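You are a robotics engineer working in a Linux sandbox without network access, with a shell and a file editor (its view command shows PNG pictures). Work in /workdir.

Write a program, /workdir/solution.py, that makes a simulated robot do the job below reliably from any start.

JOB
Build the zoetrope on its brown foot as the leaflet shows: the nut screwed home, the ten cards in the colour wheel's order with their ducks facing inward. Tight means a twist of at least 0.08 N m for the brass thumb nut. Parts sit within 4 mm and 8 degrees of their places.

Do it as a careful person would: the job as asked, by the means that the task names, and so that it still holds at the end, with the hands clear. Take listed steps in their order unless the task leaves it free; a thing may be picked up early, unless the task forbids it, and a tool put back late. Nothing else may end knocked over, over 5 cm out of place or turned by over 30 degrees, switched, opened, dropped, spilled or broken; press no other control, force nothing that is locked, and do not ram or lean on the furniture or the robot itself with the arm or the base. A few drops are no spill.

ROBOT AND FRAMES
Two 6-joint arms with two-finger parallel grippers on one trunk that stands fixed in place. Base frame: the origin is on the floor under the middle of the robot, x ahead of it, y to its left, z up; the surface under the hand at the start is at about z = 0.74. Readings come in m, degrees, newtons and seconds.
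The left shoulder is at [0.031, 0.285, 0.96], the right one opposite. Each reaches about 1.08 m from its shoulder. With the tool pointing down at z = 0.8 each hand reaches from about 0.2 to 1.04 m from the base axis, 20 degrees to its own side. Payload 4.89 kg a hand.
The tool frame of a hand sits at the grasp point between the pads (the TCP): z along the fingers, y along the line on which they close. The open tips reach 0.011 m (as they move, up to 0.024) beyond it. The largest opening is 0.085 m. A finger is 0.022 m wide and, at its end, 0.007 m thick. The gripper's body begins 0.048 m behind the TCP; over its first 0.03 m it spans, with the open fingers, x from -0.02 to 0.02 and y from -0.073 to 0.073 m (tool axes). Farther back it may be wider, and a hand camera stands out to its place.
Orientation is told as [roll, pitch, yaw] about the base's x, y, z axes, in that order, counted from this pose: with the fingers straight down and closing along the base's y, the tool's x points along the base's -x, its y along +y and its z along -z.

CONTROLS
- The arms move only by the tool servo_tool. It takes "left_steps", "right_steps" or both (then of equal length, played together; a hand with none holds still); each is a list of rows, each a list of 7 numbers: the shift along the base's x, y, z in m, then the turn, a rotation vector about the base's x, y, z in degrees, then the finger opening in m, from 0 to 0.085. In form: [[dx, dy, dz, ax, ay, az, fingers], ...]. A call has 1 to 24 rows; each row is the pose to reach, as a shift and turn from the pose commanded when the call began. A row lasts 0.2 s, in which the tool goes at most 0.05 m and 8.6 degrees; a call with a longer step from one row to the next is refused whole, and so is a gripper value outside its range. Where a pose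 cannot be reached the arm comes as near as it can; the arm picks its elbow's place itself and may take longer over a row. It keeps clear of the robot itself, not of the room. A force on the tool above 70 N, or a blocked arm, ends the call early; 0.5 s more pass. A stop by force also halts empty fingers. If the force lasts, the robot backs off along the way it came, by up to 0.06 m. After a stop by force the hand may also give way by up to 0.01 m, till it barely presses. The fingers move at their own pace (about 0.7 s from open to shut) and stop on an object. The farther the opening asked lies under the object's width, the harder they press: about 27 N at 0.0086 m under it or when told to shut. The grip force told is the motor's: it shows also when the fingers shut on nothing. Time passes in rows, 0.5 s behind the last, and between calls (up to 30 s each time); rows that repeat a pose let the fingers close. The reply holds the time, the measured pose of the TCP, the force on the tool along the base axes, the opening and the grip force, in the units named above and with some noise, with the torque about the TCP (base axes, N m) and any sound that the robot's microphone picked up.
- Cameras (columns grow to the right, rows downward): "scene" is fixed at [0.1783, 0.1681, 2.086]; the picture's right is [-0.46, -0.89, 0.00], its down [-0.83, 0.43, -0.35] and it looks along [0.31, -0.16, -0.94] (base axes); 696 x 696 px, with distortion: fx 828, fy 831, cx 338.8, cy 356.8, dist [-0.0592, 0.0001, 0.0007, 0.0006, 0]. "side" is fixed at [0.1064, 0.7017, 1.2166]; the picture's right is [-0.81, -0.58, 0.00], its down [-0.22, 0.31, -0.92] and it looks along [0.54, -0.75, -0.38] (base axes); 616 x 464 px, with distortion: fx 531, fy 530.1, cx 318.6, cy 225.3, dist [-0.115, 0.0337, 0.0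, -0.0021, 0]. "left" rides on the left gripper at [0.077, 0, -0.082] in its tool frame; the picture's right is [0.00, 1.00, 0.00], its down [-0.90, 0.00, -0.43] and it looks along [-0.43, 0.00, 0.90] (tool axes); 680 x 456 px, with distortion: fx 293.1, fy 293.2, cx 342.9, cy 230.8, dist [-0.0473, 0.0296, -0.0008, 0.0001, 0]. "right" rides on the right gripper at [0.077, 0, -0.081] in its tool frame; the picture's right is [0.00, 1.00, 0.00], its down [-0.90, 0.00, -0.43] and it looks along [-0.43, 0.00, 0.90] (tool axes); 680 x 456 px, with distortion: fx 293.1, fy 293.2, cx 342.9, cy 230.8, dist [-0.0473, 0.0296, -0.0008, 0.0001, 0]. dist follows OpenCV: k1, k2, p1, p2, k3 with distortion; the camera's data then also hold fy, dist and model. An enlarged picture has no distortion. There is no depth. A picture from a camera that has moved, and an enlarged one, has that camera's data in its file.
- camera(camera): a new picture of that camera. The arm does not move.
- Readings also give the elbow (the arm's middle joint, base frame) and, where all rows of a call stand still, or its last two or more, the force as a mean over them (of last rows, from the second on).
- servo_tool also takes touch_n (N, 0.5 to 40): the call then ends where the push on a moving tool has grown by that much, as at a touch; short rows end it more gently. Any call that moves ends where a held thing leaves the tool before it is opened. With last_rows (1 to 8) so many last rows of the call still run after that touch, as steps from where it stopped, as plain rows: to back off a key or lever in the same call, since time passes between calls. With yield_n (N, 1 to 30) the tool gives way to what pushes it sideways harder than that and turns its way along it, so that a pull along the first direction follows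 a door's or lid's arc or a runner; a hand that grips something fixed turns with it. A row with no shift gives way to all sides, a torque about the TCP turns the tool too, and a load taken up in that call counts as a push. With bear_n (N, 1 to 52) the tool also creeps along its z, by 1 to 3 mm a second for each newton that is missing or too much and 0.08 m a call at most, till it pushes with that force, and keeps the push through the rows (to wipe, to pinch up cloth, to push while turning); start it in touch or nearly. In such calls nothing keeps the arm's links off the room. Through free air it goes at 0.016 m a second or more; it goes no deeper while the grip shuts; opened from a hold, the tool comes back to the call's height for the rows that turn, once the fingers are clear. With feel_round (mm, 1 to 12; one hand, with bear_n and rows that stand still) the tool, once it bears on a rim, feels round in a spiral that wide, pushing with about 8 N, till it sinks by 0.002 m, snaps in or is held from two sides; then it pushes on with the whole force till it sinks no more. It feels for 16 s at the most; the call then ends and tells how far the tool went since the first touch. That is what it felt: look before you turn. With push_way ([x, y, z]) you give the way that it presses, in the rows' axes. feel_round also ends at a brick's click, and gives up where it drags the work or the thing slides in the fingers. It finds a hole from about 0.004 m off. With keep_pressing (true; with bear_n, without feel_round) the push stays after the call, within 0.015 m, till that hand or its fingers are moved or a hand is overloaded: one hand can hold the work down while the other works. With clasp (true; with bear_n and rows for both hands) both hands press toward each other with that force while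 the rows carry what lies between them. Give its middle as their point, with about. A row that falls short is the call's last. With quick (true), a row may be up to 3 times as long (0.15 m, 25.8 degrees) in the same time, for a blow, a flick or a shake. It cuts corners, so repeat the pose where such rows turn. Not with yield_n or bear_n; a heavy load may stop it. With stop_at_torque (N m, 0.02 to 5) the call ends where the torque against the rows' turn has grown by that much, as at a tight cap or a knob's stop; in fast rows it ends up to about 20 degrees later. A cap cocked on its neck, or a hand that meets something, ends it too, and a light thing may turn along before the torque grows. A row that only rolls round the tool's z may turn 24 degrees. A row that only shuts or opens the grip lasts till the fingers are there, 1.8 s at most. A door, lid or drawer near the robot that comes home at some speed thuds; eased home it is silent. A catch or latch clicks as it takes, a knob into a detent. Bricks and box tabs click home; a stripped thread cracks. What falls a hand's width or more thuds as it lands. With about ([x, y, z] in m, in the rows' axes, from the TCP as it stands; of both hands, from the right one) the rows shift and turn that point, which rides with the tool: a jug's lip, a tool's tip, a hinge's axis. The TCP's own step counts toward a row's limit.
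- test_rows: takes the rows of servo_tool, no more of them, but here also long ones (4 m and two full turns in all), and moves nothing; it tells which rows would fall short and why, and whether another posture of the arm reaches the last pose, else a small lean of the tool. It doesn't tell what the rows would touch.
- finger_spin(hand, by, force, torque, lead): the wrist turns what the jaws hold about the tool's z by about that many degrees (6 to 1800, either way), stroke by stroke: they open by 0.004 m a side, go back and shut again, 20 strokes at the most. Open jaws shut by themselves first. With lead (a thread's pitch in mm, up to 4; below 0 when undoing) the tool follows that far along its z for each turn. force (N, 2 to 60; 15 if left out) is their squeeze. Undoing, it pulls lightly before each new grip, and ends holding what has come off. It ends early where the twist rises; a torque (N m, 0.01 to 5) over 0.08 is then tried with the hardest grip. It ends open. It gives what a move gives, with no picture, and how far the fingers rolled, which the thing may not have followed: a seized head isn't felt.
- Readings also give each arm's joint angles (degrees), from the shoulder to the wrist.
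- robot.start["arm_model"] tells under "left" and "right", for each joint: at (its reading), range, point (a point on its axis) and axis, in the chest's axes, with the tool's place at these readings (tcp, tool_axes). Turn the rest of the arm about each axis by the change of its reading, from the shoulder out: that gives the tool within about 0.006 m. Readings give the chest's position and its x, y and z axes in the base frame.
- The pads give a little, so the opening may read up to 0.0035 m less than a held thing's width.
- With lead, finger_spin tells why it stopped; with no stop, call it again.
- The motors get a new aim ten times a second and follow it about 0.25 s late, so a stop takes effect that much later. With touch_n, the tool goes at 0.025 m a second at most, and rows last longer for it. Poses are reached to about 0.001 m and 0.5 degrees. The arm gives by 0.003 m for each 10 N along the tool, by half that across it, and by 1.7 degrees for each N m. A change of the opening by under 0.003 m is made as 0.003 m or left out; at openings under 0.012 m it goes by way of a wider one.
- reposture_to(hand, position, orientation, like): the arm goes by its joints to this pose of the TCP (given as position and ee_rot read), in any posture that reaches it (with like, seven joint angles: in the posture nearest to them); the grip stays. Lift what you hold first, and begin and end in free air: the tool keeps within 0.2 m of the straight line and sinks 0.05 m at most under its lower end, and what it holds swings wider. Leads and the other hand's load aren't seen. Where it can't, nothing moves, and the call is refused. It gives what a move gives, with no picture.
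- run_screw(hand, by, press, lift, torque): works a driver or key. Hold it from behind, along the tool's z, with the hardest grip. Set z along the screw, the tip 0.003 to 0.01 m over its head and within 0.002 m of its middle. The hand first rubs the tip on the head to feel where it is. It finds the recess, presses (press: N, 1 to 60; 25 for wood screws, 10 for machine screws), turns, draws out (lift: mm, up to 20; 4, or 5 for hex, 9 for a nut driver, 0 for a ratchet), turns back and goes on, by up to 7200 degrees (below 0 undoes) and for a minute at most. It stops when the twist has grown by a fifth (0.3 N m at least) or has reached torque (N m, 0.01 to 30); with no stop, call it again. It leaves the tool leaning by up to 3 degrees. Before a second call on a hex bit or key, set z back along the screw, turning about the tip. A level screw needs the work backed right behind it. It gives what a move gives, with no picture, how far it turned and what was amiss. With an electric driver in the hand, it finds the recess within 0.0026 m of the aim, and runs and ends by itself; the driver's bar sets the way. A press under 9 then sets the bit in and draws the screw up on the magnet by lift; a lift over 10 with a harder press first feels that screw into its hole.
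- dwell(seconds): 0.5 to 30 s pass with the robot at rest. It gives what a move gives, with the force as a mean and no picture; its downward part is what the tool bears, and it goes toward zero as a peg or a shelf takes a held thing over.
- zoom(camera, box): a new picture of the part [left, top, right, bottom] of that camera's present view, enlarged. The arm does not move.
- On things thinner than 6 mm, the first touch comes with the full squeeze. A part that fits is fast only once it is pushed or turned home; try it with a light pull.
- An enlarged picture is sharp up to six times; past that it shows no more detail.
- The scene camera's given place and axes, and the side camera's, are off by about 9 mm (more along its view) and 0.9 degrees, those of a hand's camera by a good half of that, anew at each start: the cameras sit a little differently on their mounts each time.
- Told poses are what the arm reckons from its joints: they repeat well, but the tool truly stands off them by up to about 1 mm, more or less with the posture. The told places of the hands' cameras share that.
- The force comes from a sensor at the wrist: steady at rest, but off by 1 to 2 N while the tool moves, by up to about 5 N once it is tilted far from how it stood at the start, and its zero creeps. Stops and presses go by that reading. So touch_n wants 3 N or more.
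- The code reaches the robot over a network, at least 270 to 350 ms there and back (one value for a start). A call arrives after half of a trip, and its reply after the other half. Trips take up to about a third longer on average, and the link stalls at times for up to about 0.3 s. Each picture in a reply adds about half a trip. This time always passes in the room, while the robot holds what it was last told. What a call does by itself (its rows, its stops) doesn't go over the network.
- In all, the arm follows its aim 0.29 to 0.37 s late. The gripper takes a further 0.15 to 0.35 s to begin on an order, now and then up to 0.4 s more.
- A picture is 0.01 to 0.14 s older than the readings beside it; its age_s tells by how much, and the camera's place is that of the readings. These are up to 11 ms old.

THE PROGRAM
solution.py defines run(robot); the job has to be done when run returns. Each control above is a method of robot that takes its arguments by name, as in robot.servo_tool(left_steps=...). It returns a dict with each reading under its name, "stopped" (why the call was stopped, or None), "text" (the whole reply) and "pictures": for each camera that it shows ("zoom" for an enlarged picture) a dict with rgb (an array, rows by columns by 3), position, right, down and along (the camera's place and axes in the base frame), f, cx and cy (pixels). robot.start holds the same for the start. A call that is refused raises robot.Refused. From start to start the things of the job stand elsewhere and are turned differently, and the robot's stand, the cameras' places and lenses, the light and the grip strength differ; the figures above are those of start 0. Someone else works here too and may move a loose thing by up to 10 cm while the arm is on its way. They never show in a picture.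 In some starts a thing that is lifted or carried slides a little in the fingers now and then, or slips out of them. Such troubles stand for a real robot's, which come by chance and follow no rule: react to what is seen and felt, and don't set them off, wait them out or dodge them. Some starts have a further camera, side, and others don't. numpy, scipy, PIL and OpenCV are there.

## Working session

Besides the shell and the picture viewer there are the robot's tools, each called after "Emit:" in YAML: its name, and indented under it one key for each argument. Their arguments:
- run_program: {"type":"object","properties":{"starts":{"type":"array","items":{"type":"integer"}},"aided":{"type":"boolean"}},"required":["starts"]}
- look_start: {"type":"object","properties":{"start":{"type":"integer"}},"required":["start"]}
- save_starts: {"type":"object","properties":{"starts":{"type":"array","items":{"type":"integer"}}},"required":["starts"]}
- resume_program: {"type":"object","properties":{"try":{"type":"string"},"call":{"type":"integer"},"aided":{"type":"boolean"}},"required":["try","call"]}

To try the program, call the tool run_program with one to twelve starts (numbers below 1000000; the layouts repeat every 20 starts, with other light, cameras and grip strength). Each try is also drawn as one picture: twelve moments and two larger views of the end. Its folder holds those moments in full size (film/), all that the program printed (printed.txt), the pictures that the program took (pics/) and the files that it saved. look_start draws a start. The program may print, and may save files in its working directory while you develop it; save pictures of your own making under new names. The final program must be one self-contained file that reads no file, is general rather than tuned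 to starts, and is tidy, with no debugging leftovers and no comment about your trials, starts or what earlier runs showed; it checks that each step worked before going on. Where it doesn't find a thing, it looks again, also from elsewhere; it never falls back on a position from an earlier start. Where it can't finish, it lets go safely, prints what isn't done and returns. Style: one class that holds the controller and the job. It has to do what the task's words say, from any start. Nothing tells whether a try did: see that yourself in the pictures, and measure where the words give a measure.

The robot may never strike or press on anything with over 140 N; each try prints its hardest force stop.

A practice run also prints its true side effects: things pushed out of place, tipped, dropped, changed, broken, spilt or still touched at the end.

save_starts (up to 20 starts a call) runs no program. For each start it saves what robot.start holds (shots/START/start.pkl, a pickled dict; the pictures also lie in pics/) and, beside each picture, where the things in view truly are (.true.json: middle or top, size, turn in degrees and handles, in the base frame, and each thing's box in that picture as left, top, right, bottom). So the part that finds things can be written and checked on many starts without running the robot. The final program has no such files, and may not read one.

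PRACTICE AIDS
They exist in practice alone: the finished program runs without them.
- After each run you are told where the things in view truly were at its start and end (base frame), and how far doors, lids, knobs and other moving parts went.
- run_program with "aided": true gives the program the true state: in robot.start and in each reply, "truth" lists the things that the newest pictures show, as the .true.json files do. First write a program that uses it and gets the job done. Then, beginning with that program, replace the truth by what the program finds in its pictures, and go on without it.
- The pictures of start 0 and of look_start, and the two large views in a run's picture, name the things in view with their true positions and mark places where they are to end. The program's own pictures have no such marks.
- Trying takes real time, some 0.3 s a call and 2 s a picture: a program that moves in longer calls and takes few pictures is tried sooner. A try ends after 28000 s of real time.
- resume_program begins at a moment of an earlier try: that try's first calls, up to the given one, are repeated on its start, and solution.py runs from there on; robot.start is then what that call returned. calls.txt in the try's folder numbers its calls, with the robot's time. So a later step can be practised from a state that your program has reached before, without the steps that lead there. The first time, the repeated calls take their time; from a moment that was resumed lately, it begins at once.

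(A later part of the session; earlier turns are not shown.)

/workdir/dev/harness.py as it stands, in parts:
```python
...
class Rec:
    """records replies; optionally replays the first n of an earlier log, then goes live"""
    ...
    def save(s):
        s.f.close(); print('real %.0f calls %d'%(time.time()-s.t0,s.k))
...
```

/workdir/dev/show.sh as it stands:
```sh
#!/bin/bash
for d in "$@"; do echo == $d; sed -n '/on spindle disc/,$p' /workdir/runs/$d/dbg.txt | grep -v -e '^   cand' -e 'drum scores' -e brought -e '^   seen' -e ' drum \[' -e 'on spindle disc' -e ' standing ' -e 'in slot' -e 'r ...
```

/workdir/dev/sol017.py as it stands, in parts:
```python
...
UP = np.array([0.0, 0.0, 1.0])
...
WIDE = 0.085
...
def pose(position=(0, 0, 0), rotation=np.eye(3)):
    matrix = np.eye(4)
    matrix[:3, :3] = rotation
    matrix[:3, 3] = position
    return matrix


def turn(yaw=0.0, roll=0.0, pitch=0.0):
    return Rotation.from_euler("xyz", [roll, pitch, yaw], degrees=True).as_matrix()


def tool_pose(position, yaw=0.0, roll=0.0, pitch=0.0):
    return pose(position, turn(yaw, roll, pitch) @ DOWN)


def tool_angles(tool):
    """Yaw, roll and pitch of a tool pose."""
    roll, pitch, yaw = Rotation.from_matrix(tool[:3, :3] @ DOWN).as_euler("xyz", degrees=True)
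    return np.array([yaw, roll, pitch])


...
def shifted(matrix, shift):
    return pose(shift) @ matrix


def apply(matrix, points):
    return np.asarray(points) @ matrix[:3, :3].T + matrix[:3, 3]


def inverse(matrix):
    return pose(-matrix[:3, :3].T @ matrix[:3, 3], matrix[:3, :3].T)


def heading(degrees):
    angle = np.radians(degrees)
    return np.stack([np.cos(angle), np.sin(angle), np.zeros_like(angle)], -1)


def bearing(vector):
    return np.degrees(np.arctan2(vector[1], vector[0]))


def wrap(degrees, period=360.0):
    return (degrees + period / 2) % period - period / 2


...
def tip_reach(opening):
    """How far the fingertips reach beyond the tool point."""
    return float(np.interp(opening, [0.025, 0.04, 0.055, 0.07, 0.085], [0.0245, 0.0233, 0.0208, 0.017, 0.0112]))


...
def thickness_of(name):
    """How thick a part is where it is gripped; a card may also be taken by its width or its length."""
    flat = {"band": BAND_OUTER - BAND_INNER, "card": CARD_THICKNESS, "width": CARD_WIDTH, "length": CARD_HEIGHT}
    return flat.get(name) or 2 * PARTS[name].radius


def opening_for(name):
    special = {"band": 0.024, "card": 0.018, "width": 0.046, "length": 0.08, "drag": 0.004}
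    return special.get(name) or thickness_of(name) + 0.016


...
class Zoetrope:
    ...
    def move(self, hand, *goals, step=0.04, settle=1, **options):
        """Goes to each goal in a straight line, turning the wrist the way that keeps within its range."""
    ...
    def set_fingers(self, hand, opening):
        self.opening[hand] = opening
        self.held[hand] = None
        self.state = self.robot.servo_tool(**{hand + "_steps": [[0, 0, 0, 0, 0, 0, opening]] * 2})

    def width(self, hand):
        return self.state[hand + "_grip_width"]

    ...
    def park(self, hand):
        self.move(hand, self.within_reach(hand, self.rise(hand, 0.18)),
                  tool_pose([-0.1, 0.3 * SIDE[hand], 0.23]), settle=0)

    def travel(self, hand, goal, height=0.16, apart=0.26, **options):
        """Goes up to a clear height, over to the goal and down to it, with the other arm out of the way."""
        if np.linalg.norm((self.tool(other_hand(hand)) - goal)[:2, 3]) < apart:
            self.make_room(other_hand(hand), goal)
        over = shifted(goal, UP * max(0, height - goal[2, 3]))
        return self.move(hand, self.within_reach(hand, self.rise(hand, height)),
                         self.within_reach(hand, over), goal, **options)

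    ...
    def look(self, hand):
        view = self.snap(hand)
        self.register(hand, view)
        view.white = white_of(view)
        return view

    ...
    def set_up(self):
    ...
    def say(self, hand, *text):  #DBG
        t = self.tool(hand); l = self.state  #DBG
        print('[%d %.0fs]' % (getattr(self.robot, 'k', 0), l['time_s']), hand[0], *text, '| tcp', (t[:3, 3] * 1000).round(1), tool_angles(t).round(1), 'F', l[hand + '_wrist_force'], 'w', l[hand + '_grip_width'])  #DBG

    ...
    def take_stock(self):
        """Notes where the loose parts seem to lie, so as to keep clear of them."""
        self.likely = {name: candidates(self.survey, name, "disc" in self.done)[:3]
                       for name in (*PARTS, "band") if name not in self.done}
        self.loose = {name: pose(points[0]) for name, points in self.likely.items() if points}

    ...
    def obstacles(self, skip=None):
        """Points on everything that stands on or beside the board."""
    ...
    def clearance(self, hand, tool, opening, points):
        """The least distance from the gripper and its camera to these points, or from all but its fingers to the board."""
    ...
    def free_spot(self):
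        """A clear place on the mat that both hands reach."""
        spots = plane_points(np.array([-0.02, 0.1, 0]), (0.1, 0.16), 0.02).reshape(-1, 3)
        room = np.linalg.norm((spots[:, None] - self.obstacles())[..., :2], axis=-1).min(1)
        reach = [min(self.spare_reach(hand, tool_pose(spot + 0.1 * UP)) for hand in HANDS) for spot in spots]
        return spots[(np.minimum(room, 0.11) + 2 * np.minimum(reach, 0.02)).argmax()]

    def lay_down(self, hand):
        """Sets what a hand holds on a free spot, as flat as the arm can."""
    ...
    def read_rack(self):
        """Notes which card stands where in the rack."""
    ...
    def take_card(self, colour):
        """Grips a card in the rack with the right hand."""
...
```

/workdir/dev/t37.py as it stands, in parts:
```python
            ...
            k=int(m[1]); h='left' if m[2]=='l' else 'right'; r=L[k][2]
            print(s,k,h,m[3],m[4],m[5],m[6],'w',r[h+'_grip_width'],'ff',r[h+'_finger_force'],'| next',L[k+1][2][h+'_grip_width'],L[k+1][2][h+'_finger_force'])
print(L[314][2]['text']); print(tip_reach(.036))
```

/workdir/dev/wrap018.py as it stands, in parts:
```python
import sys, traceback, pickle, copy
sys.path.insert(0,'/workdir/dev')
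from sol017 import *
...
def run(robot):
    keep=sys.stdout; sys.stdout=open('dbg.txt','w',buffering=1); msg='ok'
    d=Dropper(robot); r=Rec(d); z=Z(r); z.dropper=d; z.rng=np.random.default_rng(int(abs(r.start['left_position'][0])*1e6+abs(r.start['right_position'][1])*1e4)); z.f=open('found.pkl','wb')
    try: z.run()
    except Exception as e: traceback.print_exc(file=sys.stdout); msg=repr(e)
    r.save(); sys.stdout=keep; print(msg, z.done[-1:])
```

Emit:
run_program:
  starts: [541,547]
  aided: true

```text
start 541: the program ran to its end; ended at 489 s after 240 calls; force stops 0; side effects: none; picture: runs/019_start541/film.png
truly, at the start (base frame, m): bearing bead middle [0.838, 0.204, 0.763], turned 125.0 degrees; drum disc middle [0.565, 0.216, 0.776], turned -74.0 degrees; picture card middle [0.73, -0.14, 0.796], turned -90.0 degrees; picture card middle [0.58, -0.26, 0.796], turned -90.0 degrees; picture card middle [0.73, -0.26, 0.796], turned -90.0 degrees; picture card middle [0.58, -0.14, 0.796], turned -90.0 degrees; picture card middle [0.655, -0.23, 0.796], turned -90.0 degrees; picture card middle [0.655, -0.11, 0.796], turned -90.0 degrees; picture card middle [0.73, -0.2, 0.796], turned -90.0 degrees; picture card middle [0.58, -0.2, 0.796], turned -90.0 degrees; picture card middle [0.655, -0.17, 0.796], turned -90.0 degrees; picture card middle [0.655, -0.29, 0.796], turned -90.0 degrees; drum band middle [0.817, 0.346, 0.768], turned 2.0 degrees; thick washer middle [0.81, 0.063, 0.76], turned 99.0 degrees; brass thumb nut middle [0.831, 0.142, 0.763], turned -67.0 degrees; zoetrope foot middle [0.62, 0.035, 0.807], turned -90.0 degrees
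truly, at the end (base frame, m): bearing bead middle [0.761, 0.198, 0.763], turned 120.0 degrees; drum disc middle [0.489, 0.232, 0.776], turned -78.0 degrees; picture card middle [0.607, -0.019, 0.757], turned -17.0 degrees; picture card middle [0.467, -0.245, 0.796], turned -94.0 degrees; picture card middle [0.616, -0.255, 0.796], turned -94.0 degrees; picture card middle [0.475, -0.125, 0.796], turned -94.0 degrees; picture card middle [0.543, -0.22, 0.796], turned -94.0 degrees; picture card middle [0.552, -0.1, 0.796], turned -94.0 degrees; picture card middle [0.621, -0.195, 0.796], turned -94.0 degrees; picture card middle [0.471, -0.185, 0.796], turned -94.0 degrees; picture card middle [0.548, -0.16, 0.796], turned -94.0 degrees; picture card middle [0.539, -0.28, 0.796], turned -94.0 degrees; drum band middle [0.752, 0.341, 0.768], turned -2.0 degrees; thick washer middle [0.722, 0.06, 0.76], turned 95.0 degrees; brass thumb nut middle [0.749, 0.137, 0.763], turned -72.0 degrees; orange t-shirt middle [0.694, 0.607, 0.778], its own corners (two of the hem, then the upper outer ends) [[0.65, 0.622, 0.745], [0.705, 0.625, 0.745], [0.793, 0.626, 0.745], [0.649, 0.556, 0.745]], the middle of its top edge [0.723, 0.605, 0.801], 19% lying open
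ok

start 547: the program ran to its end; ended at 524 s after 247 calls; force stops 0; side effects: none; picture: runs/019_start547/film.png
truly, at the start (base frame, m): bearing bead middle [0.692, 0.1, 0.763], turned -4.0 degrees; drum disc middle [0.522, 0.244, 0.776], turned 101.0 degrees; picture card middle [0.68, -0.14, 0.796], turned -90.0 degrees; picture card middle [0.53, -0.26, 0.796], turned -90.0 degrees; picture card middle [0.68, -0.26, 0.796], turned -90.0 degrees; picture card middle [0.53, -0.14, 0.796], turned -90.0 degrees; picture card middle [0.605, -0.23, 0.796], turned -90.0 degrees; picture card middle [0.605, -0.11, 0.796], turned -90.0 degrees; picture card middle [0.68, -0.2, 0.796], turned -90.0 degrees; picture card middle [0.53, -0.2, 0.796], turned -90.0 degrees; picture card middle [0.605, -0.17, 0.796], turned -90.0 degrees; picture card middle [0.605, -0.29, 0.796], turned -90.0 degrees; drum band middle [0.776, 0.368, 0.767], turned -136.0 degrees; thick washer middle [0.66, -0.028, 0.76], turned 3.0 degrees; brass thumb nut middle [0.676, 0.182, 0.763], turned -80.0 degrees; zoetrope foot middle [0.57, 0.035, 0.807], turned -90.0 degrees
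truly, at the end (base frame, m): bearing bead middle [0.514, 0.166, 0.763], turned -14.0 degrees; drum disc middle [0.373, 0.336, 0.776], turned 90.0 degrees; picture card middle [0.515, -0.011, 0.757], turned -29.0 degrees; picture card middle [0.292, -0.161, 0.796], turned -100.0 degrees; picture card middle [0.44, -0.186, 0.796], turned -100.0 degrees; picture card middle [0.313, -0.043, 0.796], turned -100.0 degrees; picture card middle [0.371, -0.144, 0.796], turned -100.0 degrees; picture card middle [0.393, -0.026, 0.796], turned -100.0 degrees; picture card middle [0.451, -0.127, 0.796], turned -100.0 degrees; picture card middle [0.302, -0.102, 0.796], turned -100.0 degrees; picture card middle [0.381, -0.085, 0.796], turned -100.0 degrees; picture card middle [0.361, -0.203, 0.796], turned -100.0 degrees; drum band middle [0.657, 0.417, 0.765], turned -150.0 degrees; thick washer middle [0.432, 0.073, 0.76], turned -13.0 degrees; brass thumb nut middle [0.513, 0.249, 0.763], turned -90.0 degrees; zoetrope foot middle [0.383, 0.123, 0.807], turned -101.0 degrees
ok
```

```bash
cd /workdir/runs; for s in 541 547; do echo == $s; sed -n '/laid down/,$p' 019_start$s/dbg.txt | sed 's/| tcp \(\[[^]]*\]\).*F/\1 F/; s/stopped in row [0-9]* ([a-z]* hand)://; s/the force on the tool changed[^[]*/touch /; s/  */ /g' | grep -v STOP.touch | cut -c1-170; done
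```

```text
== 541
[42 106s] r laid down [ 80. -40. 0.] [ 79.4 -65.1 53.2] F [-1.5, -2.4, 2.0] w 0.0023
 TRUE [ 81.4 -59.4 -0.6] -179 90
[49 120s] l touch [ 81.6 -59.2 25.1] F [-0.1, -0.2, 1.3] w 0.0032
[50 123s] l dragged [ 81.2 -20.5 24.8] F [-0.1, -2.0, 3.0] w 0.0041
 TRUE [ 81.8 -58.3 0.1] -179 90
DRAG {'opening': 0.004, 'bear': 4, 'step': 0.005, 'pre': 0, 'off': 0} asked [ 0. 40. 0.] 0 got [0.4 1.1 0.7] 0
[55 130s] l touch [ 82.2 -58.5 25.9] F [0.1, -0.4, 0.7] w 0.0035
[56 132s] l pre [ 82.3 -58.5 25.6] F [-0.2, 0.0, 3.9] w 0.002
[57 135s] l dragged [ 82.1 -98.4 25.6] F [0.3, 1.6, 2.4] w 0.0041
 TRUE [ 82. -60.3 0.1] -179 90
DRAG {'opening': 0.004, 'bear': 4, 'step': 0.005, 'pre': 1, 'off': 0} asked [ 0. -40. 0.] 0 got [ 0.3 -1.9 -0. ] 0
[62 143s] l touch [ 82.4 -60.4 25.2] F [-0.1, -0.6, 1.1] w 0.0299
[63 144s] l pre [ 82.4 -60.4 25.1] F [-0.3, -0.3, 3.9] w 0.0299
[64 147s] l dragged [ 82.3 -20.9 24.7] F [0.0, -1.3, 2.5] w 0.0299
 TRUE [ 81.8 -58.3 -0. ] -179 90
DRAG {'opening': 0.03, 'bear': 4, 'step': 0.005, 'pre': 1, 'off': 0} asked [ 0. 40. 0.] 0 got [-0.2 1.9 -0.1] 0
[69 154s] l touch [ 81.6 -58.4 25.1] F [-0.5, 0.3, 1.5] w 0.0299
[70 156s] l pre [ 81.7 -58.5 24.8] F [-1.8, 1.3, 7.7] w 0.0299
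[71 159s] l dragged [ 82.1 -97.6 24.5] F [0.2, 4.2, 7.2] w 0.0307
 TRUE [ 82. -60.3 0.2] -179 90
DRAG {'opening': 0.03, 'bear': 8, 'step': 0.005, 'pre': 1, 'off': 0} asked [ 0. -40. 0.] 0 got [ 0.2 -2. 0.2] 0
[76 166s] l touch [ 82. -60.8 25.1] F [-0.2, -0.1, 1.0] w 0.0299
[77 167s] l pre [ 82.1 -60.9 24.9] F [-0.9, 0.3, 4.0] w 0.0299
[78 169s] l dragged [112.2 -61.3 24.8] F [1.3, -0.9, 3.4] w 0.0299
 TRUE [ 76.9 -59.3 0.1] 179 90
DRAG {'opening': 0.03, 'bear': 4, 'step': 0.012, 'pre': 1, 'off': 0} asked [30. 0. 0.] 0 got [-5.1 1. -0.1] -2
[83 176s] l touch [ 76.4 -59.2 25. ] F [0.2, -0.1, 1.6] w 0.0299
[84 178s] l pre [ 76.4 -59.2 24.9] F [-0.4, 0.3, 4.2] w 0.0299
[85 180s] l dragged [ 47.2 -59.7 24.7] F [2.4, -0.8, 4.2] w 0.0304
 TRUE [ 75.7 -59.2 -0. ] 180 90
DRAG {'opening': 0.03, 'bear': 4, 'step': 0.005, 'pre': 1, 'off': 0} asked [-30. 0. 0.] 45 got [-1.2 0.2 -0.1] 1
[90 189s] l touch [ 75.9 -59.4 25. ] F [0.4, 0.1, 1.7] w 0.0299
[91 190s] l pre [ 76. -59.5 24.8] F [-1.2, 1.0, 8.4] w 0.0299
[92 193s] l dragged [105.3 -60.3 24.4] F [-3.2, -2.3, 7.6] w 0.0307
 TRUE [ 77.7 -59.1 0.4] 179 90
DRAG {'opening': 0.03, 'bear': 8, 'step': 0.01, 'pre': 1, 'off': 0} asked [30. 0. 0.] -45 got [2. 0. 0.4] -1
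[97 201s] l touch [ 78. -59.2 25.4] F [-0.5, 0.1, 1.1] w 0.0299
[98 202s] l pre [ 78. -59.2 25.3] F [-0.5, 0.2, 2.5] w 0.0299
[99 205s] l dragged [ 47.9 -59.5 25.2] F [0.4, 0.0, 2.2] w 0.0299
 TRUE [ 76.8 -59.2 0.2] 179 90
DRAG {'opening': 0.03, 'bear': 2, 'step': 0.005, 'pre': 1, 'off': 0} asked [-30. 0. 0.] 30 got [-0.9 -0.1 -0.1] 0
[104 214s] l down [ 76.7 -60. 22. ] F [-0.1, 0.1, 0.4] w 0.0461
[105 216s] l shut 0.2 [ 77.4 -60. 24.9] F [0.6, -1.8, 4.8] w 0.0307
[108 224s] l PINCH flat {'share': 0, 'lean': 0, 'squeeze': 0.0325, 'depth': -0.001} HELD 0.0 [ 77.4 -60.1 55. ] F [0.0, 0.5, 0.0] w 0.0336
 TRUE [ 75.6 -58.1 0.3] 179 90
[115 236s] l down [ 75.8 -58.7 21.2] F [-0.1, 0.0, 0.9] w 0.0455
[116 238s] l shut 2.3 [ 75.9 -58.8 23.9] F [-1.3, 0.7, 5.2] w 0.0348
[119 246s] l PINCH flat {'share': 0, 'lean': 0, 'squeeze': 0.034, 'depth': -0.001} EMPTY 0.0 [ 75.7 -59. 53.8] F [0.0, 0.2, 0.1] w 0.0336
 TRUE [ 75.6 -59.2 0.4] 179 90
[126 258s] l down [ 75.8 -58.9 23. ] F [-0.3, 0.2, -0.2] w 0.0455
[127 259s] l shut 2.3 [ 76.1 -58.9 25.2] F [1.3, 0.3, 2.9] w 0.0313
[130 267s] l PINCH flat {'share': 0, 'lean': 0, 'squeeze': 0.0325, 'depth': 0.001} EMPTY 0.0 [ 76.2 -58.7 55.2] F [0.1, 0.0, -0.1] w 0.0331
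 TRUE [ 73.7 -59.3 0.4] 179 90
[137 279s] l down [ 73.7 -53.7 23.8] F [0.0, -0.3, 0.0] w 0.0461
[138 282s] l shut 7.6 [ 73.4 -53.7 24.9] F [-0.3, -0.5, 2.4] w 0.036
[141 290s] l PINCH flat {'share': 0, 'lean': 15, 'squeeze': 0.0325, 'depth': -0.001} HELD 7.5 [ 73.5 -53.4 55. ] F [0.1, 0.2, -0.4] w 0.036
 TRUE [ 72.7 -59.3 0.1] 179 90
[148 301s] l down [ 72.5 -47.7 24.1] F [0.1, 0.6, 0.4] w 0.0461
[149 303s] l shut 10.3 [ 73.2 -48. 24.7] F [0.3, 1.8, 2.5] w 0.036
[152 311s] l PINCH flat {'share': 0, 'lean': 30, 'squeeze': 0.0325, 'depth': -0.001} HELD 9.8 [ 73.5 -48. 54.9] F [-0.3, 0.9, 0.3] w 0.036
 TRUE [ 72.4 -59.2 0.2] 179 90
[159 323s] l down [ 72.5 -53.4 24.9] F [0.0, 0.4, 0.0] w 0.0461
[160 325s] l shut 3.2 [ 72.5 -53.4 25.1] F [0.2, 0.3, 0.0] w 0.036
[163 333s] l PINCH flat {'share': 0, 'lean': 15, 'squeeze': 0.034, 'depth': 0.0005} HELD 3.5 [ 72.1 -53.1 55.5] F [-0.2, 0.6, 0.0] w 0.036
 TRUE [ 72.6 -59.1 0.2] 179 90
[170 345s] l down [ 72.9 -59. 21.3] F [-0.8, -0.2, -0.2] w 0.0464
[171 348s] l shut 0.0 [ 73.4 -58.9 25. ] F [0.7, 0.2, 1.0] w 0.0287
[174 356s] l PINCH flat {'share': 0, 'lean': 0, 'squeeze': 0.029, 'depth': -0.001} EMPTY 0.0 [ 73.7 -58.9 54.8] F [-0.2, -0.3, -0.5] w 0.0287
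 TRUE [ 70.8 -59.3 0.3] 179 90
[181 370s] l touch [ 70.7 -59.9 25.2] F [-0.3, 0.0, 1.0] w 0.0299
[182 371s] l pre [ 70.8 -59.7 25.1] F [-1.9, 0.1, 5.5] w 0.0299
[184 380s] l dragged [-149.7 -58.5 23.3] F [22.5, 2.4, 4.8] w 0.0331
[185 381s] l STOP the held thing left the tool; the commanded pose is now the measured one [-158.2 -59.1 69.6] F [-0.3, 0.0, 0.2] w 0.0299
 TRUE [-57.2 -58.1 0.5] -8 90
DRAG {'opening': 0.03, 'bear': 5, 'step': 0.008, 'pre': 1, 'off': 0} asked [-229. -0. 0.] -88.88269590946382 got [-128. 1.3 0.2] 173
[190 390s] l touch [-57. -58.4 25.4] F [-0.4, 0.0, 1.0] w 0.0299
[191 391s] l pre [-57.3 -58.5 25.2] F [-1.3, 1.3, 6.1] w 0.0299
[192 396s] l dragged [-152.3 -65.8 22.7] F [18.4, -19.9, 1.5] w 0.0325
[193 397s] l STOP the held thing left the tool; the commanded pose is now the measured one [-158.2 -59. 75.2] F [-0.8, 0.1, -0.2] w 0.0293
 TRUE [-66.2 -54. 0.5] -11 90
DRAG {'opening': 0.03, 'bear': 5, 'step': 0.008, 'pre': 1, 'off': 0} asked [-101. -1. 0.] -81.88269590946382 got [-9. 4. 0.] -3
[198 407s] l down [-70.9 -78.1 20.9] F [-0.8, 0.0, 1.1] w 0.0464
[199 409s] l shut 11.6 [-71.1 -78. 22.5] F [-0.8, 0.1, 2.6] w 0.036
[200 411s] l STOP the held thing left the tool; the commanded pose is now the measured one [-71.2 -78.1 39.9] F [-0.7, -0.1, -0.5] w 0.0307
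[200 411s] l PINCH edge {'share': -0.025, 'lean': 0, 'squeeze': 0.0325, 'depth': -0.008} LOST 0.0 [-71.2 -78.1 39.9] F [-0.7, -0.1, -0.5] w 0.0307
 TRUE [-67.2 -54. 0.5] -12 90
[206 423s] l touch [-67.3 -54.1 25.3] F [-0.3, -0.1, 1.2] w 0.0299
[207 424s] l pre [-67.3 -54.2 25.1] F [-1.4, 0.4, 6.0] w 0.0299
[208 428s] l dragged [-156. -62.1 22.9] F [5.3, -7.0, 5.6] w 0.0307
 TRUE [-71.2 -54. 0.5] -15 90
DRAG {'opening': 0.03, 'bear': 5, 'step': 0.008, 'pre': 1, 'off': 0} asked [-91. -5. 0.] -77.88269590946382 got [-4. 0. 0.] -3
[213 437s] l touch [-71.3 -54.3 25.3] F [-0.5, -0.1, 0.9] w 0.0299
[214 438s] l pre [-71.3 -54.5 25.1] F [-1.5, 0.3, 6.3] w 0.0299
[215 441s] l dragged [-156.7 -61.5 23.1] F [2.0, -5.0, 6.2] w 0.0304
 TRUE [-74.2 -54. 0.5] -16 90
DRAG {'opening': 0.03, 'bear': 5, 'step': 0.008, 'pre': 1, 'off': 0} asked [-87. -5. 0.] -74.88269590946382 got [-3. 0. 0.] -1
[221 454s] l down [-80.9 -78.1 21.1] F [-0.5, -0.4, 0.4] w 0.0461
[222 456s] l shut 10.7 [-80.9 -78.2 22.6] F [-0.9, 0.2, 2.6] w 0.036
[225 464s] l PINCH edge {'share': -0.025, 'lean': 0, 'squeeze': 0.0325, 'depth': -0.008} HELD 10.6 [-80.5 -77.7 52.4] F [-0.5, 0.0, 0.0] w 0.036
 TRUE [-74.2 -54. 0.5] -16 90
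[232 476s] l down [-81. -78. 21.] F [-0.9, -0.8, 0.6] w 0.0464
[233 478s] l shut 16.6 [-82.1 -77.9 25.9] F [-1.3, 0.3, 2.3] w 0.0
[234 479s] l STOP the held thing left the tool; the commanded pose is now the measured one [-82.4 -77.9 42.8] F [-0.3, -0.7, -0.4] w 0.0
[234 479s] l PINCH edge full {'share': -0.025, 'lean': 0, 'squeeze': 0.0, 'depth': -0.008} LOST 20.3 [-82.4 -77.9 42.8] F [-0.3, -0.7, -0.4] w 0.0
 TRUE [-73.2 -54. 0.5] -17 90
Not done: bead, disc, washer, nut, tightening, red card, orange card, yellow card, green card, teal card, blue card, purple card, pink card, brown card, white card, band
real 515 calls 240
== 547
[42 107s] r laid down [ 80. -20. 0.] [ 79.7 -45. 50.7] F [1.1, -0.1, 4.2] w 0.0025
 TRUE [ 77.5 -38.2 1.1] -179 90
[49 123s] l touch [ 77.7 -37.6 24.1] F [0.4, -0.1, 2.0] w 0.0043
[50 126s] l dragged [77.5 1.4 24. ] F [0.9, -2.1, 2.5] w 0.004
 TRUE [ 124.5 -110.4 0.8] 180 90
DRAG {'opening': 0.004, 'bear': 4, 'step': 0.005, 'pre': 0, 'off': 0} asked [ 0. 40. 0.] 0 got [ 47. -72.2 -0.3] -1
[55 134s] l touch [ 124.7 -110.8 26. ] F [0.3, -0.7, 1.6] w 0.004
[56 136s] l pre [ 125. -111. 25.8] F [0.4, -0.2, 4.0] w 0.0011
[57 138s] l dragged [ 124.8 -150.4 25.8] F [-0.1, 2.5, 5.3] w 0.0043
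 TRUE [ 124.5 -111.4 0.7] 180 90
DRAG {'opening': 0.004, 'bear': 4, 'step': 0.005, 'pre': 1, 'off': 0} asked [ 0. -40. 0.] 0 got [ 0. -1. -0.1] 0
[62 147s] l touch [ 124.6 -111.2 25.4] F [0.4, -0.5, 1.2] w 0.0302
[63 148s] l pre [ 124.7 -111.2 25.3] F [-0.2, 0.0, 4.4] w 0.0302
[64 151s] l dragged [124.1 -71.9 25.4] F [1.1, -1.6, 4.0] w 0.0302
 TRUE [ 124.3 -110.5 0.7] 180 90
DRAG {'opening': 0.03, 'bear': 4, 'step': 0.005, 'pre': 1, 'off': 0} asked [ 0. 40. 0.] 0 got [-0.2 0.9 -0. ] 0
[69 159s] l touch [ 124.2 -110.1 25.5] F [0.0, 0.3, 2.3] w 0.0302
[70 161s] l pre [ 124.3 -110.2 25.3] F [-1.7, 1.0, 8.8] w 0.0302
[71 164s] l dragged [ 125.6 -149.4 24.8] F [1.6, 3.9, 8.4] w 0.031
 TRUE [ 124.3 -112.3 0.7] 180 90
DRAG {'opening': 0.03, 'bear': 8, 'step': 0.005, 'pre': 1, 'off': 0} asked [ 0. -40. 0.] 0 got [ 0. -1.8 0.1] 0
[76 172s] l touch [ 124.3 -112.4 25.3] F [0.2, -0.4, 1.6] w 0.0302
[77 173s] l pre [ 124.4 -112.4 25.2] F [-0.4, 0.0, 4.7] w 0.0302
[78 175s] l dragged [ 153.6 -112.7 25. ] F [-3.8, 0.3, 5.7] w 0.0302
 TRUE [ 130.4 -112.3 0.7] 180 90
DRAG {'opening': 0.03, 'bear': 4, 'step': 0.012, 'pre': 1, 'off': 0} asked [30. 0. 0.] 0 got [ 6.1 0.1 -0. ] 0
[83 183s] l touch [ 130.8 -111.6 25.4] F [0.4, 0.2, 1.5] w 0.0302
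[84 184s] l pre [ 130.8 -111.7 25.3] F [-0.6, 0.5, 5.0] w 0.0302
[85 187s] l dragged [ 100.4 -112.1 25.3] F [2.0, -0.1, 2.4] w 0.0302
 TRUE [ 128.4 -111.4 0.6] -179 90
DRAG {'opening': 0.03, 'bear': 4, 'step': 0.005, 'pre': 1, 'off': 0} asked [-30. 0. 0.] 45 got [-2. 0.9 -0.1] 1
[90 195s] l touch [ 128.3 -111.4 25.2] F [-0.4, 0.1, 2.2] w 0.0302
[91 197s] l pre [ 128.3 -111.5 25. ] F [-1.6, 0.8, 8.4] w 0.0302
[92 199s] l dragged [ 158. -112.9 24.8] F [-1.6, -2.8, 5.7] w 0.031
 TRUE [ 130.7 -111.2 0.9] -180 90
DRAG {'opening': 0.03, 'bear': 8, 'step': 0.01, 'pre': 1, 'off': 0} asked [30. 0. 0.] -45 got [2.3 0.2 0.3] -1
[97 208s] l touch [ 130.9 -110.7 25.6] F [0.1, -0.5, 2.0] w 0.0302
[98 209s] l pre [ 130.9 -110.7 25.6] F [0.3, -1.0, 3.0] w 0.0302
[99 212s] l dragged [ 100.3 -111.2 25.5] F [0.5, 0.1, 1.3] w 0.0302
 TRUE [ 129.2 -111.2 0.5] -179 90
DRAG {'opening': 0.03, 'bear': 2, 'step': 0.005, 'pre': 1, 'off': 0} asked [-30. 0. 0.] 30 got [-1.5 -0. -0.4] 1
[104 224s] l down [ 129.1 -112. 20.9] F [0.2, -0.7, 0.8] w 0.0464
[105 225s] l shut 1.9 [ 129.9 -112.1 24.7] F [1.2, -1.7, 6.2] w 0.0328
[108 234s] l PINCH flat {'share': 0, 'lean': 0, 'squeeze': 0.0325, 'depth': -0.001} EMPTY 0.1 [ 130. -112.1 55. ] F [0.0, 0.0, 1.1] w 0.0324
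 TRUE [ 127.6 -111.3 0.8] -179 90
[115 246s] l down [ 127.7 -111. 21.1] F [-0.5, -0.2, 0.4] w 0.0464
[116 248s] l shut 5.6 [ 128.8 -111.1 22.4] F [1.7, 0.2, 3.5] w 0.036
[119 256s] l PINCH flat {'share': 0, 'lean': 0, 'squeeze': 0.034, 'depth': -0.001} HELD 5.4 [ 129. -111.1 52.4] F [0.0, 0.6, 0.6] w 0.036
 TRUE [ 128.5 -110.4 0.9] -179 90
[126 269s] l down [ 128.4 -110.7 23. ] F [0.3, 0.2, 1.3] w 0.0457
[127 271s] l shut 9.5 [ 128.5 -110.7 23.1] F [0.0, 0.2, 1.4] w 0.036
[130 279s] l PINCH flat {'share': 0, 'lean': 0, 'squeeze': 0.0325, 'depth': 0.001} HELD 9.2 [ 128.1 -111.4 53.1] F [-0.7, 0.3, 0.5] w 0.036
 TRUE [ 128.3 -110.4 0.8] -179 90
[137 291s] l down [ 128.7 -116.5 23.5] F [0.8, 0.5, 2.1] w 0.0461
[138 294s] l shut 11.7 [ 128.3 -116.2 25. ] F [2.4, -0.4, 5.0] w 0.036
[141 302s] l PINCH flat {'share': 0, 'lean': 15, 'squeeze': 0.0325, 'depth': -0.001} HELD 11.7 [ 128.2 -115.9 54.6] F [0.8, 0.2, 1.3] w 0.036
 TRUE [ 128.5 -109.3 0.7] -179 90
[148 313s] l down [ 109.7 -106.6 66.3] F [1.5, 0.2, 1.5] w 0.0461
[149 315s] l shut 0.0 [ 109.7 -106.5 66.2] F [1.4, 0.4, 1.2] w 0.0328
[152 322s] l PINCH flat {'share': 0, 'lean': 30, 'squeeze': 0.0325, 'depth': -0.001} EMPTY 0.2 [ 108.9 -102.6 96.8] F [1.7, 0.7, 1.7] w 0.0328
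 TRUE [ 128.7 -109.2 0.5] -179 90
[159 333s] l down [ 129.1 -115.3 24.5] F [0.6, 0.6, 1.5] w 0.0461
[160 335s] l shut 4.9 [ 129.1 -115.4 25.1] F [0.3, 0.5, 2.3] w 0.036
[163 343s] l PINCH flat {'share': 0, 'lean': 15, 'squeeze': 0.034, 'depth': 0.0005} HELD 4.9 [ 129.1 -115.3 55.3] F [1.4, 0.6, 0.6] w 0.036
 TRUE [ 128.4 -109.3 0.7] -179 90
[170 356s] l down [ 128.5 -109.3 21.3] F [-0.3, -0.1, 0.7] w 0.0461
[171 358s] l shut 0.4 [ 129.1 -109.2 25.1] F [0.4, 0.4, 5.9] w 0.0292
[174 366s] l PINCH flat {'share': 0, 'lean': 0, 'squeeze': 0.029, 'depth': -0.001} EMPTY 0.0 [ 128.9 -109.3 55.1] F [-0.3, 0.0, 1.0] w 0.0292
 TRUE [ 126.5 -110.4 1. ] -179 90
[181 380s] l touch [ 125.7 -110.9 25.4] F [0.4, 0.2, 2.1] w 0.0299
[182 382s] l pre [ 126.5 -111.2 25.5] F [-0.9, 1.3, 4.4] w 0.0302
[184 392s] l dragged [-148.4 -40.5 25. ] F [28.3, -6.6, 2.9] w 0.0338
[185 393s] l STOP the held thing left the tool; the commanded pose is now the measured one [-158.5 -38. 66.6] F [-0.3, 0.7, 0.7] w 0.0288
 TRUE [ 26.5 -89.4 0.9] 180 90
DRAG {'opening': 0.03, 'bear': 5, 'step': 0.008, 'pre': 1, 'off': 0} asked [-284. 72. 0.] 89.01520029167642 got [-100. 21. -0.] -1
[190 402s] l touch [ 25.9 -89.6 25.7] F [0.3, 0.8, 1.2] w 0.0292
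[191 404s] l pre [ 25.9 -89.6 25.5] F [-0.3, 1.1, 4.7] w 0.0292
[193 411s] l dragged [-158.1 -38.8 23.1] F [3.1, -2.7, 5.2] w 0.0292
 TRUE [-67.5 -64.3 0.9] -23 90
DRAG {'opening': 0.03, 'bear': 5, 'step': 0.008, 'pre': 1, 'off': 0} asked [-184. 51. 0.] -89.9847997083236 got [-94. 25. -0.] 157
[199 423s] l down [-77.2 -88. 37.2] F [0.9, 0.3, 2.3] w 0.0461
[200 425s] l shut 0.0 [-77.3 -88. 37.2] F [0.3, 0.3, 1.0] w 0.032
[203 433s] l PINCH edge {'share': -0.025, 'lean': 0, 'squeeze': 0.0325, 'depth': -0.008} EMPTY 0.0 [-77.1 -88. 67.5] F [-0.3, 0.0, 0.6] w 0.032
 TRUE [-67.5 -64.3 0.9] -23 90
[210 448s] l touch [-67. -64.3 25.5] F [0.5, 0.2, 2.0] w 0.0299
[211 449s] l pre [-67. -64.3 25.4] F [-0.6, 1.2, 5.8] w 0.0299
[212 453s] l dragged [-157.2 -37.9 23.3] F [0.9, 1.8, 2.1] w 0.0302
 TRUE [-100.5 -51.3 0.8] -27 90
DRAG {'opening': 0.03, 'bear': 5, 'step': 0.008, 'pre': 1, 'off': 0} asked [-90. 26. 0.] -66.98479970832358 got [-33. 13. -0.] -4
[217 462s] l touch [-100.3 -51.1 25.4] F [-0.1, 0.3, 2.7] w 0.0299
[218 463s] l pre [-100.3 -51.2 25.3] F [-0.7, 0.2, 5.0] w 0.0299
[219 466s] l dragged [-157.3 -38.4 24.3] F [1.7, -1.5, 3.2] w 0.0331
 TRUE [-115.5 -46.3 0.8] -29 90
DRAG {'opening': 0.03, 'bear': 5, 'step': 0.008, 'pre': 1, 'off': 0} asked [-57. 13. 0.] -62.98479970832358 got [-15. 5. -0.] -2
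[225 479s] l down [-127.2 -68. 37.5] F [0.3, 0.6, 1.6] w 0.0464
[226 481s] l shut 2.0 [-127.5 -68.4 38.9] F [-2.1, 2.1, 5.0] w 0.0328
[229 489s] l PINCH edge {'share': -0.025, 'lean': 0, 'squeeze': 0.0325, 'depth': -0.008} EMPTY 0.1 [-126.8 -68.6 67.7] F [-0.1, 0.1, 1.2] w 0.032
 TRUE [-115.5 -46.3 0.8] -29 90
[236 500s] l down [-127.6 -68.7 37.2] F [0.0, -0.3, 1.4] w 0.0464
[237 503s] l shut 33.3 [-127.5 -68.4 36.8] F [0.3, -0.2, 0.8] w 0.0
[240 511s] l PINCH edge full {'share': -0.025, 'lean': 0, 'squeeze': 0.0, 'depth': -0.008} EMPTY 32.8 [-127.3 -68.1 66.9] F [-0.6, 0.2, 0.4] w 0.0
 TRUE [-115.5 -46.3 0.8] -29 90
Not done: bead, disc, washer, nut, tightening, red card, orange card, yellow card, green card, teal card, blue card, purple card, pink card, brown card, white card, band
real 542 calls 247
```

```bash
cd /workdir/dev; cat > ../solution.py <<'E'
import sys, traceback, pickle, copy
sys.path.insert(0,'/workdir/dev')
from sol017 import *
from harness import Rec, Dropper
np.set_printoptions(precision=4,suppress=True,linewidth=200,legacy='1.25')
class Z(Zoetrope):
    def true(self,hand):
        self.look(hand)
        T=[t for t in self.robot.now if t['name']=='picture card' and t['tilt']>60]
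        if not T: self.robot.camera(camera='scene'); T=[t for t in self.robot.now if t['name']=='picture card' and t['tilt']>60]
        B=inverse(self.board[hand]); t=T[0]; p=apply(B,t['centre']); p[2]=0.0012
        return pose(p,turn(t['yaw']+bearing(B[:3,0]),-90))
    def pinch(self,hand,m,name,share,lean,under,depth,home):
        R=self.rng; o=opening_for(name); self.opening[hand]=o
        yaw=wrap(bearing(m[:3,0])+90*(name=='width'),180)+R.uniform(-2,2)
        tips=apply(m,[0,0,share] if name=='width' else [share/2,0,0])*[1,1,0]+np.r_[R.uniform(-.0012,.0012,2),depth]+0.011*abs(np.sin(np.radians(lean)))*UP
        tips-=0.009*np.sign(lean)*heading(yaw)*self.sg
        tool=tool_pose(tips,yaw,0,lean)@pose(-tip_reach(o)*UP)
        if self.clearance(hand,tool,o,self.obstacles())<0.006: print('skip'); return m
        self.travel(hand,tool@pose(-0.025*UP),0.07,settle=2)
        self.move(hand,tool,step=0.005,touch_n=5)
        sq=thickness_of(name)-under; self.set_fingers(hand,sq); w,F,f=self.width(hand),self.state[hand+'_wrist_force'][2],self.state[hand+'_finger_force']
        t=self.tool(hand); st=self.move(hand,shifted(t,0.02*UP),step=0.005); stage=0
        ok=lambda: not st and abs(self.width(hand)-thickness_of(name))<0.0008
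        if ok():
            stage=1; up=shifted(t,0.07*UP); a=tool_angles(up)
            st=self.move(hand,up,tool_pose(up[:3,3]+[0,0,0.05],a[0]+30,a[1]+20,a[2]*0-20*np.sign(lean)),settle=20) or self.move(hand,up,settle=1)
            if ok():
                stage=2; m2=self.tool(hand)@inverse(t)@m
                back=shifted(t,(home-m[:3,3])*[1,1,0]+0.001*UP); self.move(hand,shifted(back,0.01*UP)); self.move(hand,back,step=0.005,touch_n=4)
        print('PINCH',name,'share %.0f lean %d under %.1f depth %.1f'%(share*1e3,lean,under*1e3,depth*1e3),'stage',stage,'w',w,'F',F,'f',f,'z %.1f'%(t[2,3]*1e3),flush=True)
        self.set_fingers(hand,min(0.085,o+0.004)); self.move(hand,shifted(self.tool(hand),0.07*UP),step=0.03)
        return self.true(hand)
    def build(self):
        self.set_up(); self.read_rack(); self.take_stock(); R=self.rng
        self.sg=-np.sign(tool_pose([0,0,0],0,0,20)[0,2])
        self.take_card('red'); self.move('right',shifted(self.tool('right'),0.1*UP)); self.lay_down('right'); self.park('right')
        h='left'; self.opening[h]=WIDE; self.travel(h,shifted(tool_pose(self.free_spot()),0.15*UP)); m=self.true(h); home=self.free_spot()
        for k in range(36):
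            m=self.pinch(h,m,('width','length')[k%2],R.choice([-0.012,0,0.012]),R.choice([8,15,22,30])*R.choice([-1,1]),R.choice([0.002,0.0035,0.005]),R.choice([-0.001,0.0003,0.0012]),home)
def run(robot):
    keep=sys.stdout; sys.stdout=open('dbg.txt','w',buffering=1); msg='ok'
    r=Rec(robot); z=Z(r); z.rng=np.random.default_rng(int(abs(r.start['left_position'][0])*1e6+abs(r.start['right_position'][1])*1e4))
    try: z.run()
    except Exception as e: traceback.print_exc(file=sys.stdout); msg=repr(e)
    r.save(); sys.stdout=keep; print(msg)
E
python - <<'E'
import sys; sys.path.insert(0,'/workdir/dev')
from sol017 import *
t=tool_pose([0,0,0],0,0,20); print(t.round(2))
# lower corner of the fingertip
c=apply(t,[[0.011,0,0],[-0.011,0,0]]); print(c)
E
```

```text
[[-0.94  0.   -0.34  0.  ]
 [ 0.    1.    0.    0.  ]
 [ 0.34  0.   -0.94  0.  ]
 [ 0.    0.    0.    1.  ]]
[[-0.01033662  0.          0.00376222]
 [ 0.01033662  0.         -0.00376222]]
```

Emit:
run_program:
  starts: [549,552,554]
  aided: true

```text
start 549: the program ran to its end; ended at 631 s after 299 calls; force stops 0; side effects: none; picture: runs/020_start549/film.png
truly, at the start (base frame, m): bearing bead middle [0.717, 0.013, 0.763], turned -43.0 degrees; drum disc middle [0.61, 0.13, 0.776], turned -90.0 degrees; picture card middle [0.73, -0.24, 0.796], turned -90.0 degrees; picture card middle [0.58, -0.36, 0.796], turned -90.0 degrees; picture card middle [0.73, -0.36, 0.796], turned -90.0 degrees; picture card middle [0.58, -0.24, 0.796], turned -90.0 degrees; picture card middle [0.655, -0.33, 0.796], turned -90.0 degrees; picture card middle [0.655, -0.21, 0.796], turned -90.0 degrees; picture card middle [0.73, -0.3, 0.796], turned -90.0 degrees; picture card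 middle [0.58, -0.3, 0.796], turned -90.0 degrees; picture card middle [0.655, -0.27, 0.796], turned -90.0 degrees; picture card middle [0.655, -0.39, 0.796], turned -90.0 degrees; drum band middle [0.76, 0.235, 0.768], turned -90.0 degrees; thick washer middle [0.798, -0.178, 0.76], turned 175.0 degrees; brass thumb nut middle [0.8, 0.091, 0.763], turned -24.0 degrees; zoetrope foot middle [0.62, -0.065, 0.807], turned -90.0 degrees
truly, at the end (base frame, m): bearing bead middle [0.717, 0.013, 0.763], turned -43.0 degrees; drum disc middle [0.61, 0.13, 0.776], turned -90.0 degrees; picture card middle [0.762, -0.104, 0.757], turned 32.0 degrees; picture card middle [0.58, -0.36, 0.796], turned -90.0 degrees; picture card middle [0.73, -0.36, 0.796], turned -90.0 degrees; picture card middle [0.58, -0.24, 0.796], turned -90.0 degrees; picture card middle [0.655, -0.33, 0.796], turned -90.0 degrees; picture card middle [0.655, -0.21, 0.796], turned -90.0 degrees; picture card middle [0.73, -0.3, 0.796], turned -90.0 degrees; picture card middle [0.58, -0.3, 0.796], turned -90.0 degrees; picture card middle [0.655, -0.27, 0.796], turned -90.0 degrees; picture card middle [0.655, -0.39, 0.796], turned -90.0 degrees; drum band middle [0.76, 0.235, 0.768], turned -90.0 degrees; thick washer middle [0.798, -0.178, 0.76], turned 175.0 degrees; brass thumb nut middle [0.8, 0.091, 0.763], turned -24.0 degrees; orange t-shirt middle [0.694, 0.507, 0.778], its own corners (two of the hem, then the upper outer ends) [[0.65, 0.522, 0.745], [0.705, 0.525, 0.745], [0.793, 0.526, 0.745], [0.649, 0.455, 0.745]], the middle of its top edge [0.724, 0.505, 0.801], 19% lying open
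ok

start 552: the program ran to its end; ended at 401 s after 170 calls; force stops 0; side effects: none; picture: runs/020_start552/film.png
truly, at the start (base frame, m): bearing bead middle [0.842, -0.056, 0.763], turned 94.0 degrees; drum disc middle [0.556, 0.232, 0.776], turned 73.0 degrees; picture card middle [0.73, -0.14, 0.796], turned -90.0 degrees; picture card middle [0.58, -0.26, 0.796], turned -90.0 degrees; picture card middle [0.73, -0.26, 0.796], turned -90.0 degrees; picture card middle [0.58, -0.14, 0.796], turned -90.0 degrees; picture card middle [0.655, -0.23, 0.796], turned -90.0 degrees; picture card middle [0.655, -0.11, 0.796], turned -90.0 degrees; picture card middle [0.73, -0.2, 0.796], turned -90.0 degrees; picture card middle [0.58, -0.2, 0.796], turned -90.0 degrees; picture card middle [0.655, -0.17, 0.796], turned -90.0 degrees; picture card middle [0.655, -0.29, 0.796], turned -90.0 degrees; drum band middle [0.76, 0.335, 0.768], turned -90.0 degrees; thick washer middle [0.731, -0.035, 0.76], turned 173.0 degrees; brass thumb nut middle [0.721, 0.164, 0.763], turned 37.0 degrees; zoetrope foot middle [0.62, 0.035, 0.807], turned -90.0 degrees
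truly, at the end (base frame, m): bearing bead middle [0.842, -0.056, 0.763], turned 94.0 degrees; drum disc middle [0.556, 0.232, 0.776], turned 73.0 degrees; picture card middle [0.661, 0.157, 0.757], turned -134.0 degrees; picture card middle [0.58, -0.26, 0.796], turned -90.0 degrees; picture card middle [0.73, -0.26, 0.796], turned -90.0 degrees; picture card middle [0.58, -0.14, 0.796], turned -90.0 degrees; picture card middle [0.655, -0.23, 0.796], turned -90.0 degrees; picture card middle [0.655, -0.11, 0.796], turned -90.0 degrees; picture card middle [0.73, -0.2, 0.796], turned -90.0 degrees; picture card middle [0.58, -0.2, 0.796], turned -90.0 degrees; picture card middle [0.655, -0.17, 0.796], turned -90.0 degrees; picture card middle [0.655, -0.29, 0.796], turned -90.0 degrees; drum band middle [0.76, 0.335, 0.768], turned -90.0 degrees; thick washer middle [0.731, -0.035, 0.76], turned 173.0 degrees; brass thumb nut middle [0.721, 0.164, 0.763], turned 37.0 degrees; orange t-shirt middle [0.694, 0.607, 0.778], its own corners (two of the hem, then the upper outer ends) [[0.65, 0.622, 0.745], [0.705, 0.625, 0.745], [0.793, 0.626, 0.745], [0.649, 0.555, 0.745]], the middle of its top edge [0.724, 0.605, 0.801], 19% lying open
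ok

start 554: the program ran to its end; ended at 976 s after 403 calls; force stops 0; side effects: none; picture: runs/020_start554/film.png
truly, at the start (base frame, m): bearing bead middle [0.679, -0.046, 0.763], turned 43.0 degrees; drum disc middle [0.505, 0.194, 0.776], turned -122.0 degrees; picture card middle [0.68, -0.19, 0.796], turned -90.0 degrees; picture card middle [0.53, -0.31, 0.796], turned -90.0 degrees; picture card middle [0.68, -0.31, 0.796], turned -90.0 degrees; picture card middle [0.53, -0.19, 0.796], turned -90.0 degrees; picture card middle [0.605, -0.28, 0.796], turned -90.0 degrees; picture card middle [0.605, -0.16, 0.796], turned -90.0 degrees; picture card middle [0.68, -0.25, 0.796], turned -90.0 degrees; picture card middle [0.53, -0.25, 0.796], turned -90.0 degrees; picture card middle [0.605, -0.22, 0.796], turned -90.0 degrees; picture card middle [0.605, -0.34, 0.796], turned -90.0 degrees; drum band middle [0.765, 0.329, 0.766], turned -60.0 degrees; thick washer middle [0.663, 0.074, 0.76], turned 68.0 degrees; brass thumb nut middle [0.765, -0.227, 0.763], turned 83.0 degrees; zoetrope foot middle [0.57, -0.015, 0.807], turned -90.0 degrees
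truly, at the end (base frame, m): bearing bead middle [0.679, -0.046, 0.763], turned 43.0 degrees; drum disc middle [0.505, 0.194, 0.776], turned -122.0 degrees; picture card middle [0.691, 0.185, 0.757], turned -177.0 degrees; picture card middle [0.53, -0.31, 0.796], turned -90.0 degrees; picture card middle [0.68, -0.31, 0.796], turned -90.0 degrees; picture card middle [0.53, -0.19, 0.796], turned -90.0 degrees; picture card middle [0.605, -0.28, 0.796], turned -90.0 degrees; picture card middle [0.605, -0.16, 0.796], turned -90.0 degrees; picture card middle [0.68, -0.25, 0.796], turned -90.0 degrees; picture card middle [0.53, -0.25, 0.796], turned -90.0 degrees; picture card middle [0.605, -0.22, 0.796], turned -90.0 degrees; picture card middle [0.605, -0.34, 0.796], turned -90.0 degrees; drum band middle [0.765, 0.329, 0.766], turned -60.0 degrees; thick washer middle [0.663, 0.074, 0.76], turned 68.0 degrees; brass thumb nut middle [0.765, -0.227, 0.763], turned 83.0 degrees; orange t-shirt middle [0.644, 0.557, 0.778], its own corners (two of the hem, then the upper outer ends) [[0.6, 0.572, 0.745], [0.655, 0.575, 0.745], [0.743, 0.576, 0.745], [0.599, 0.506, 0.745]], the middle of its top edge [0.673, 0.555, 0.801], 19% lying open
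ok
```

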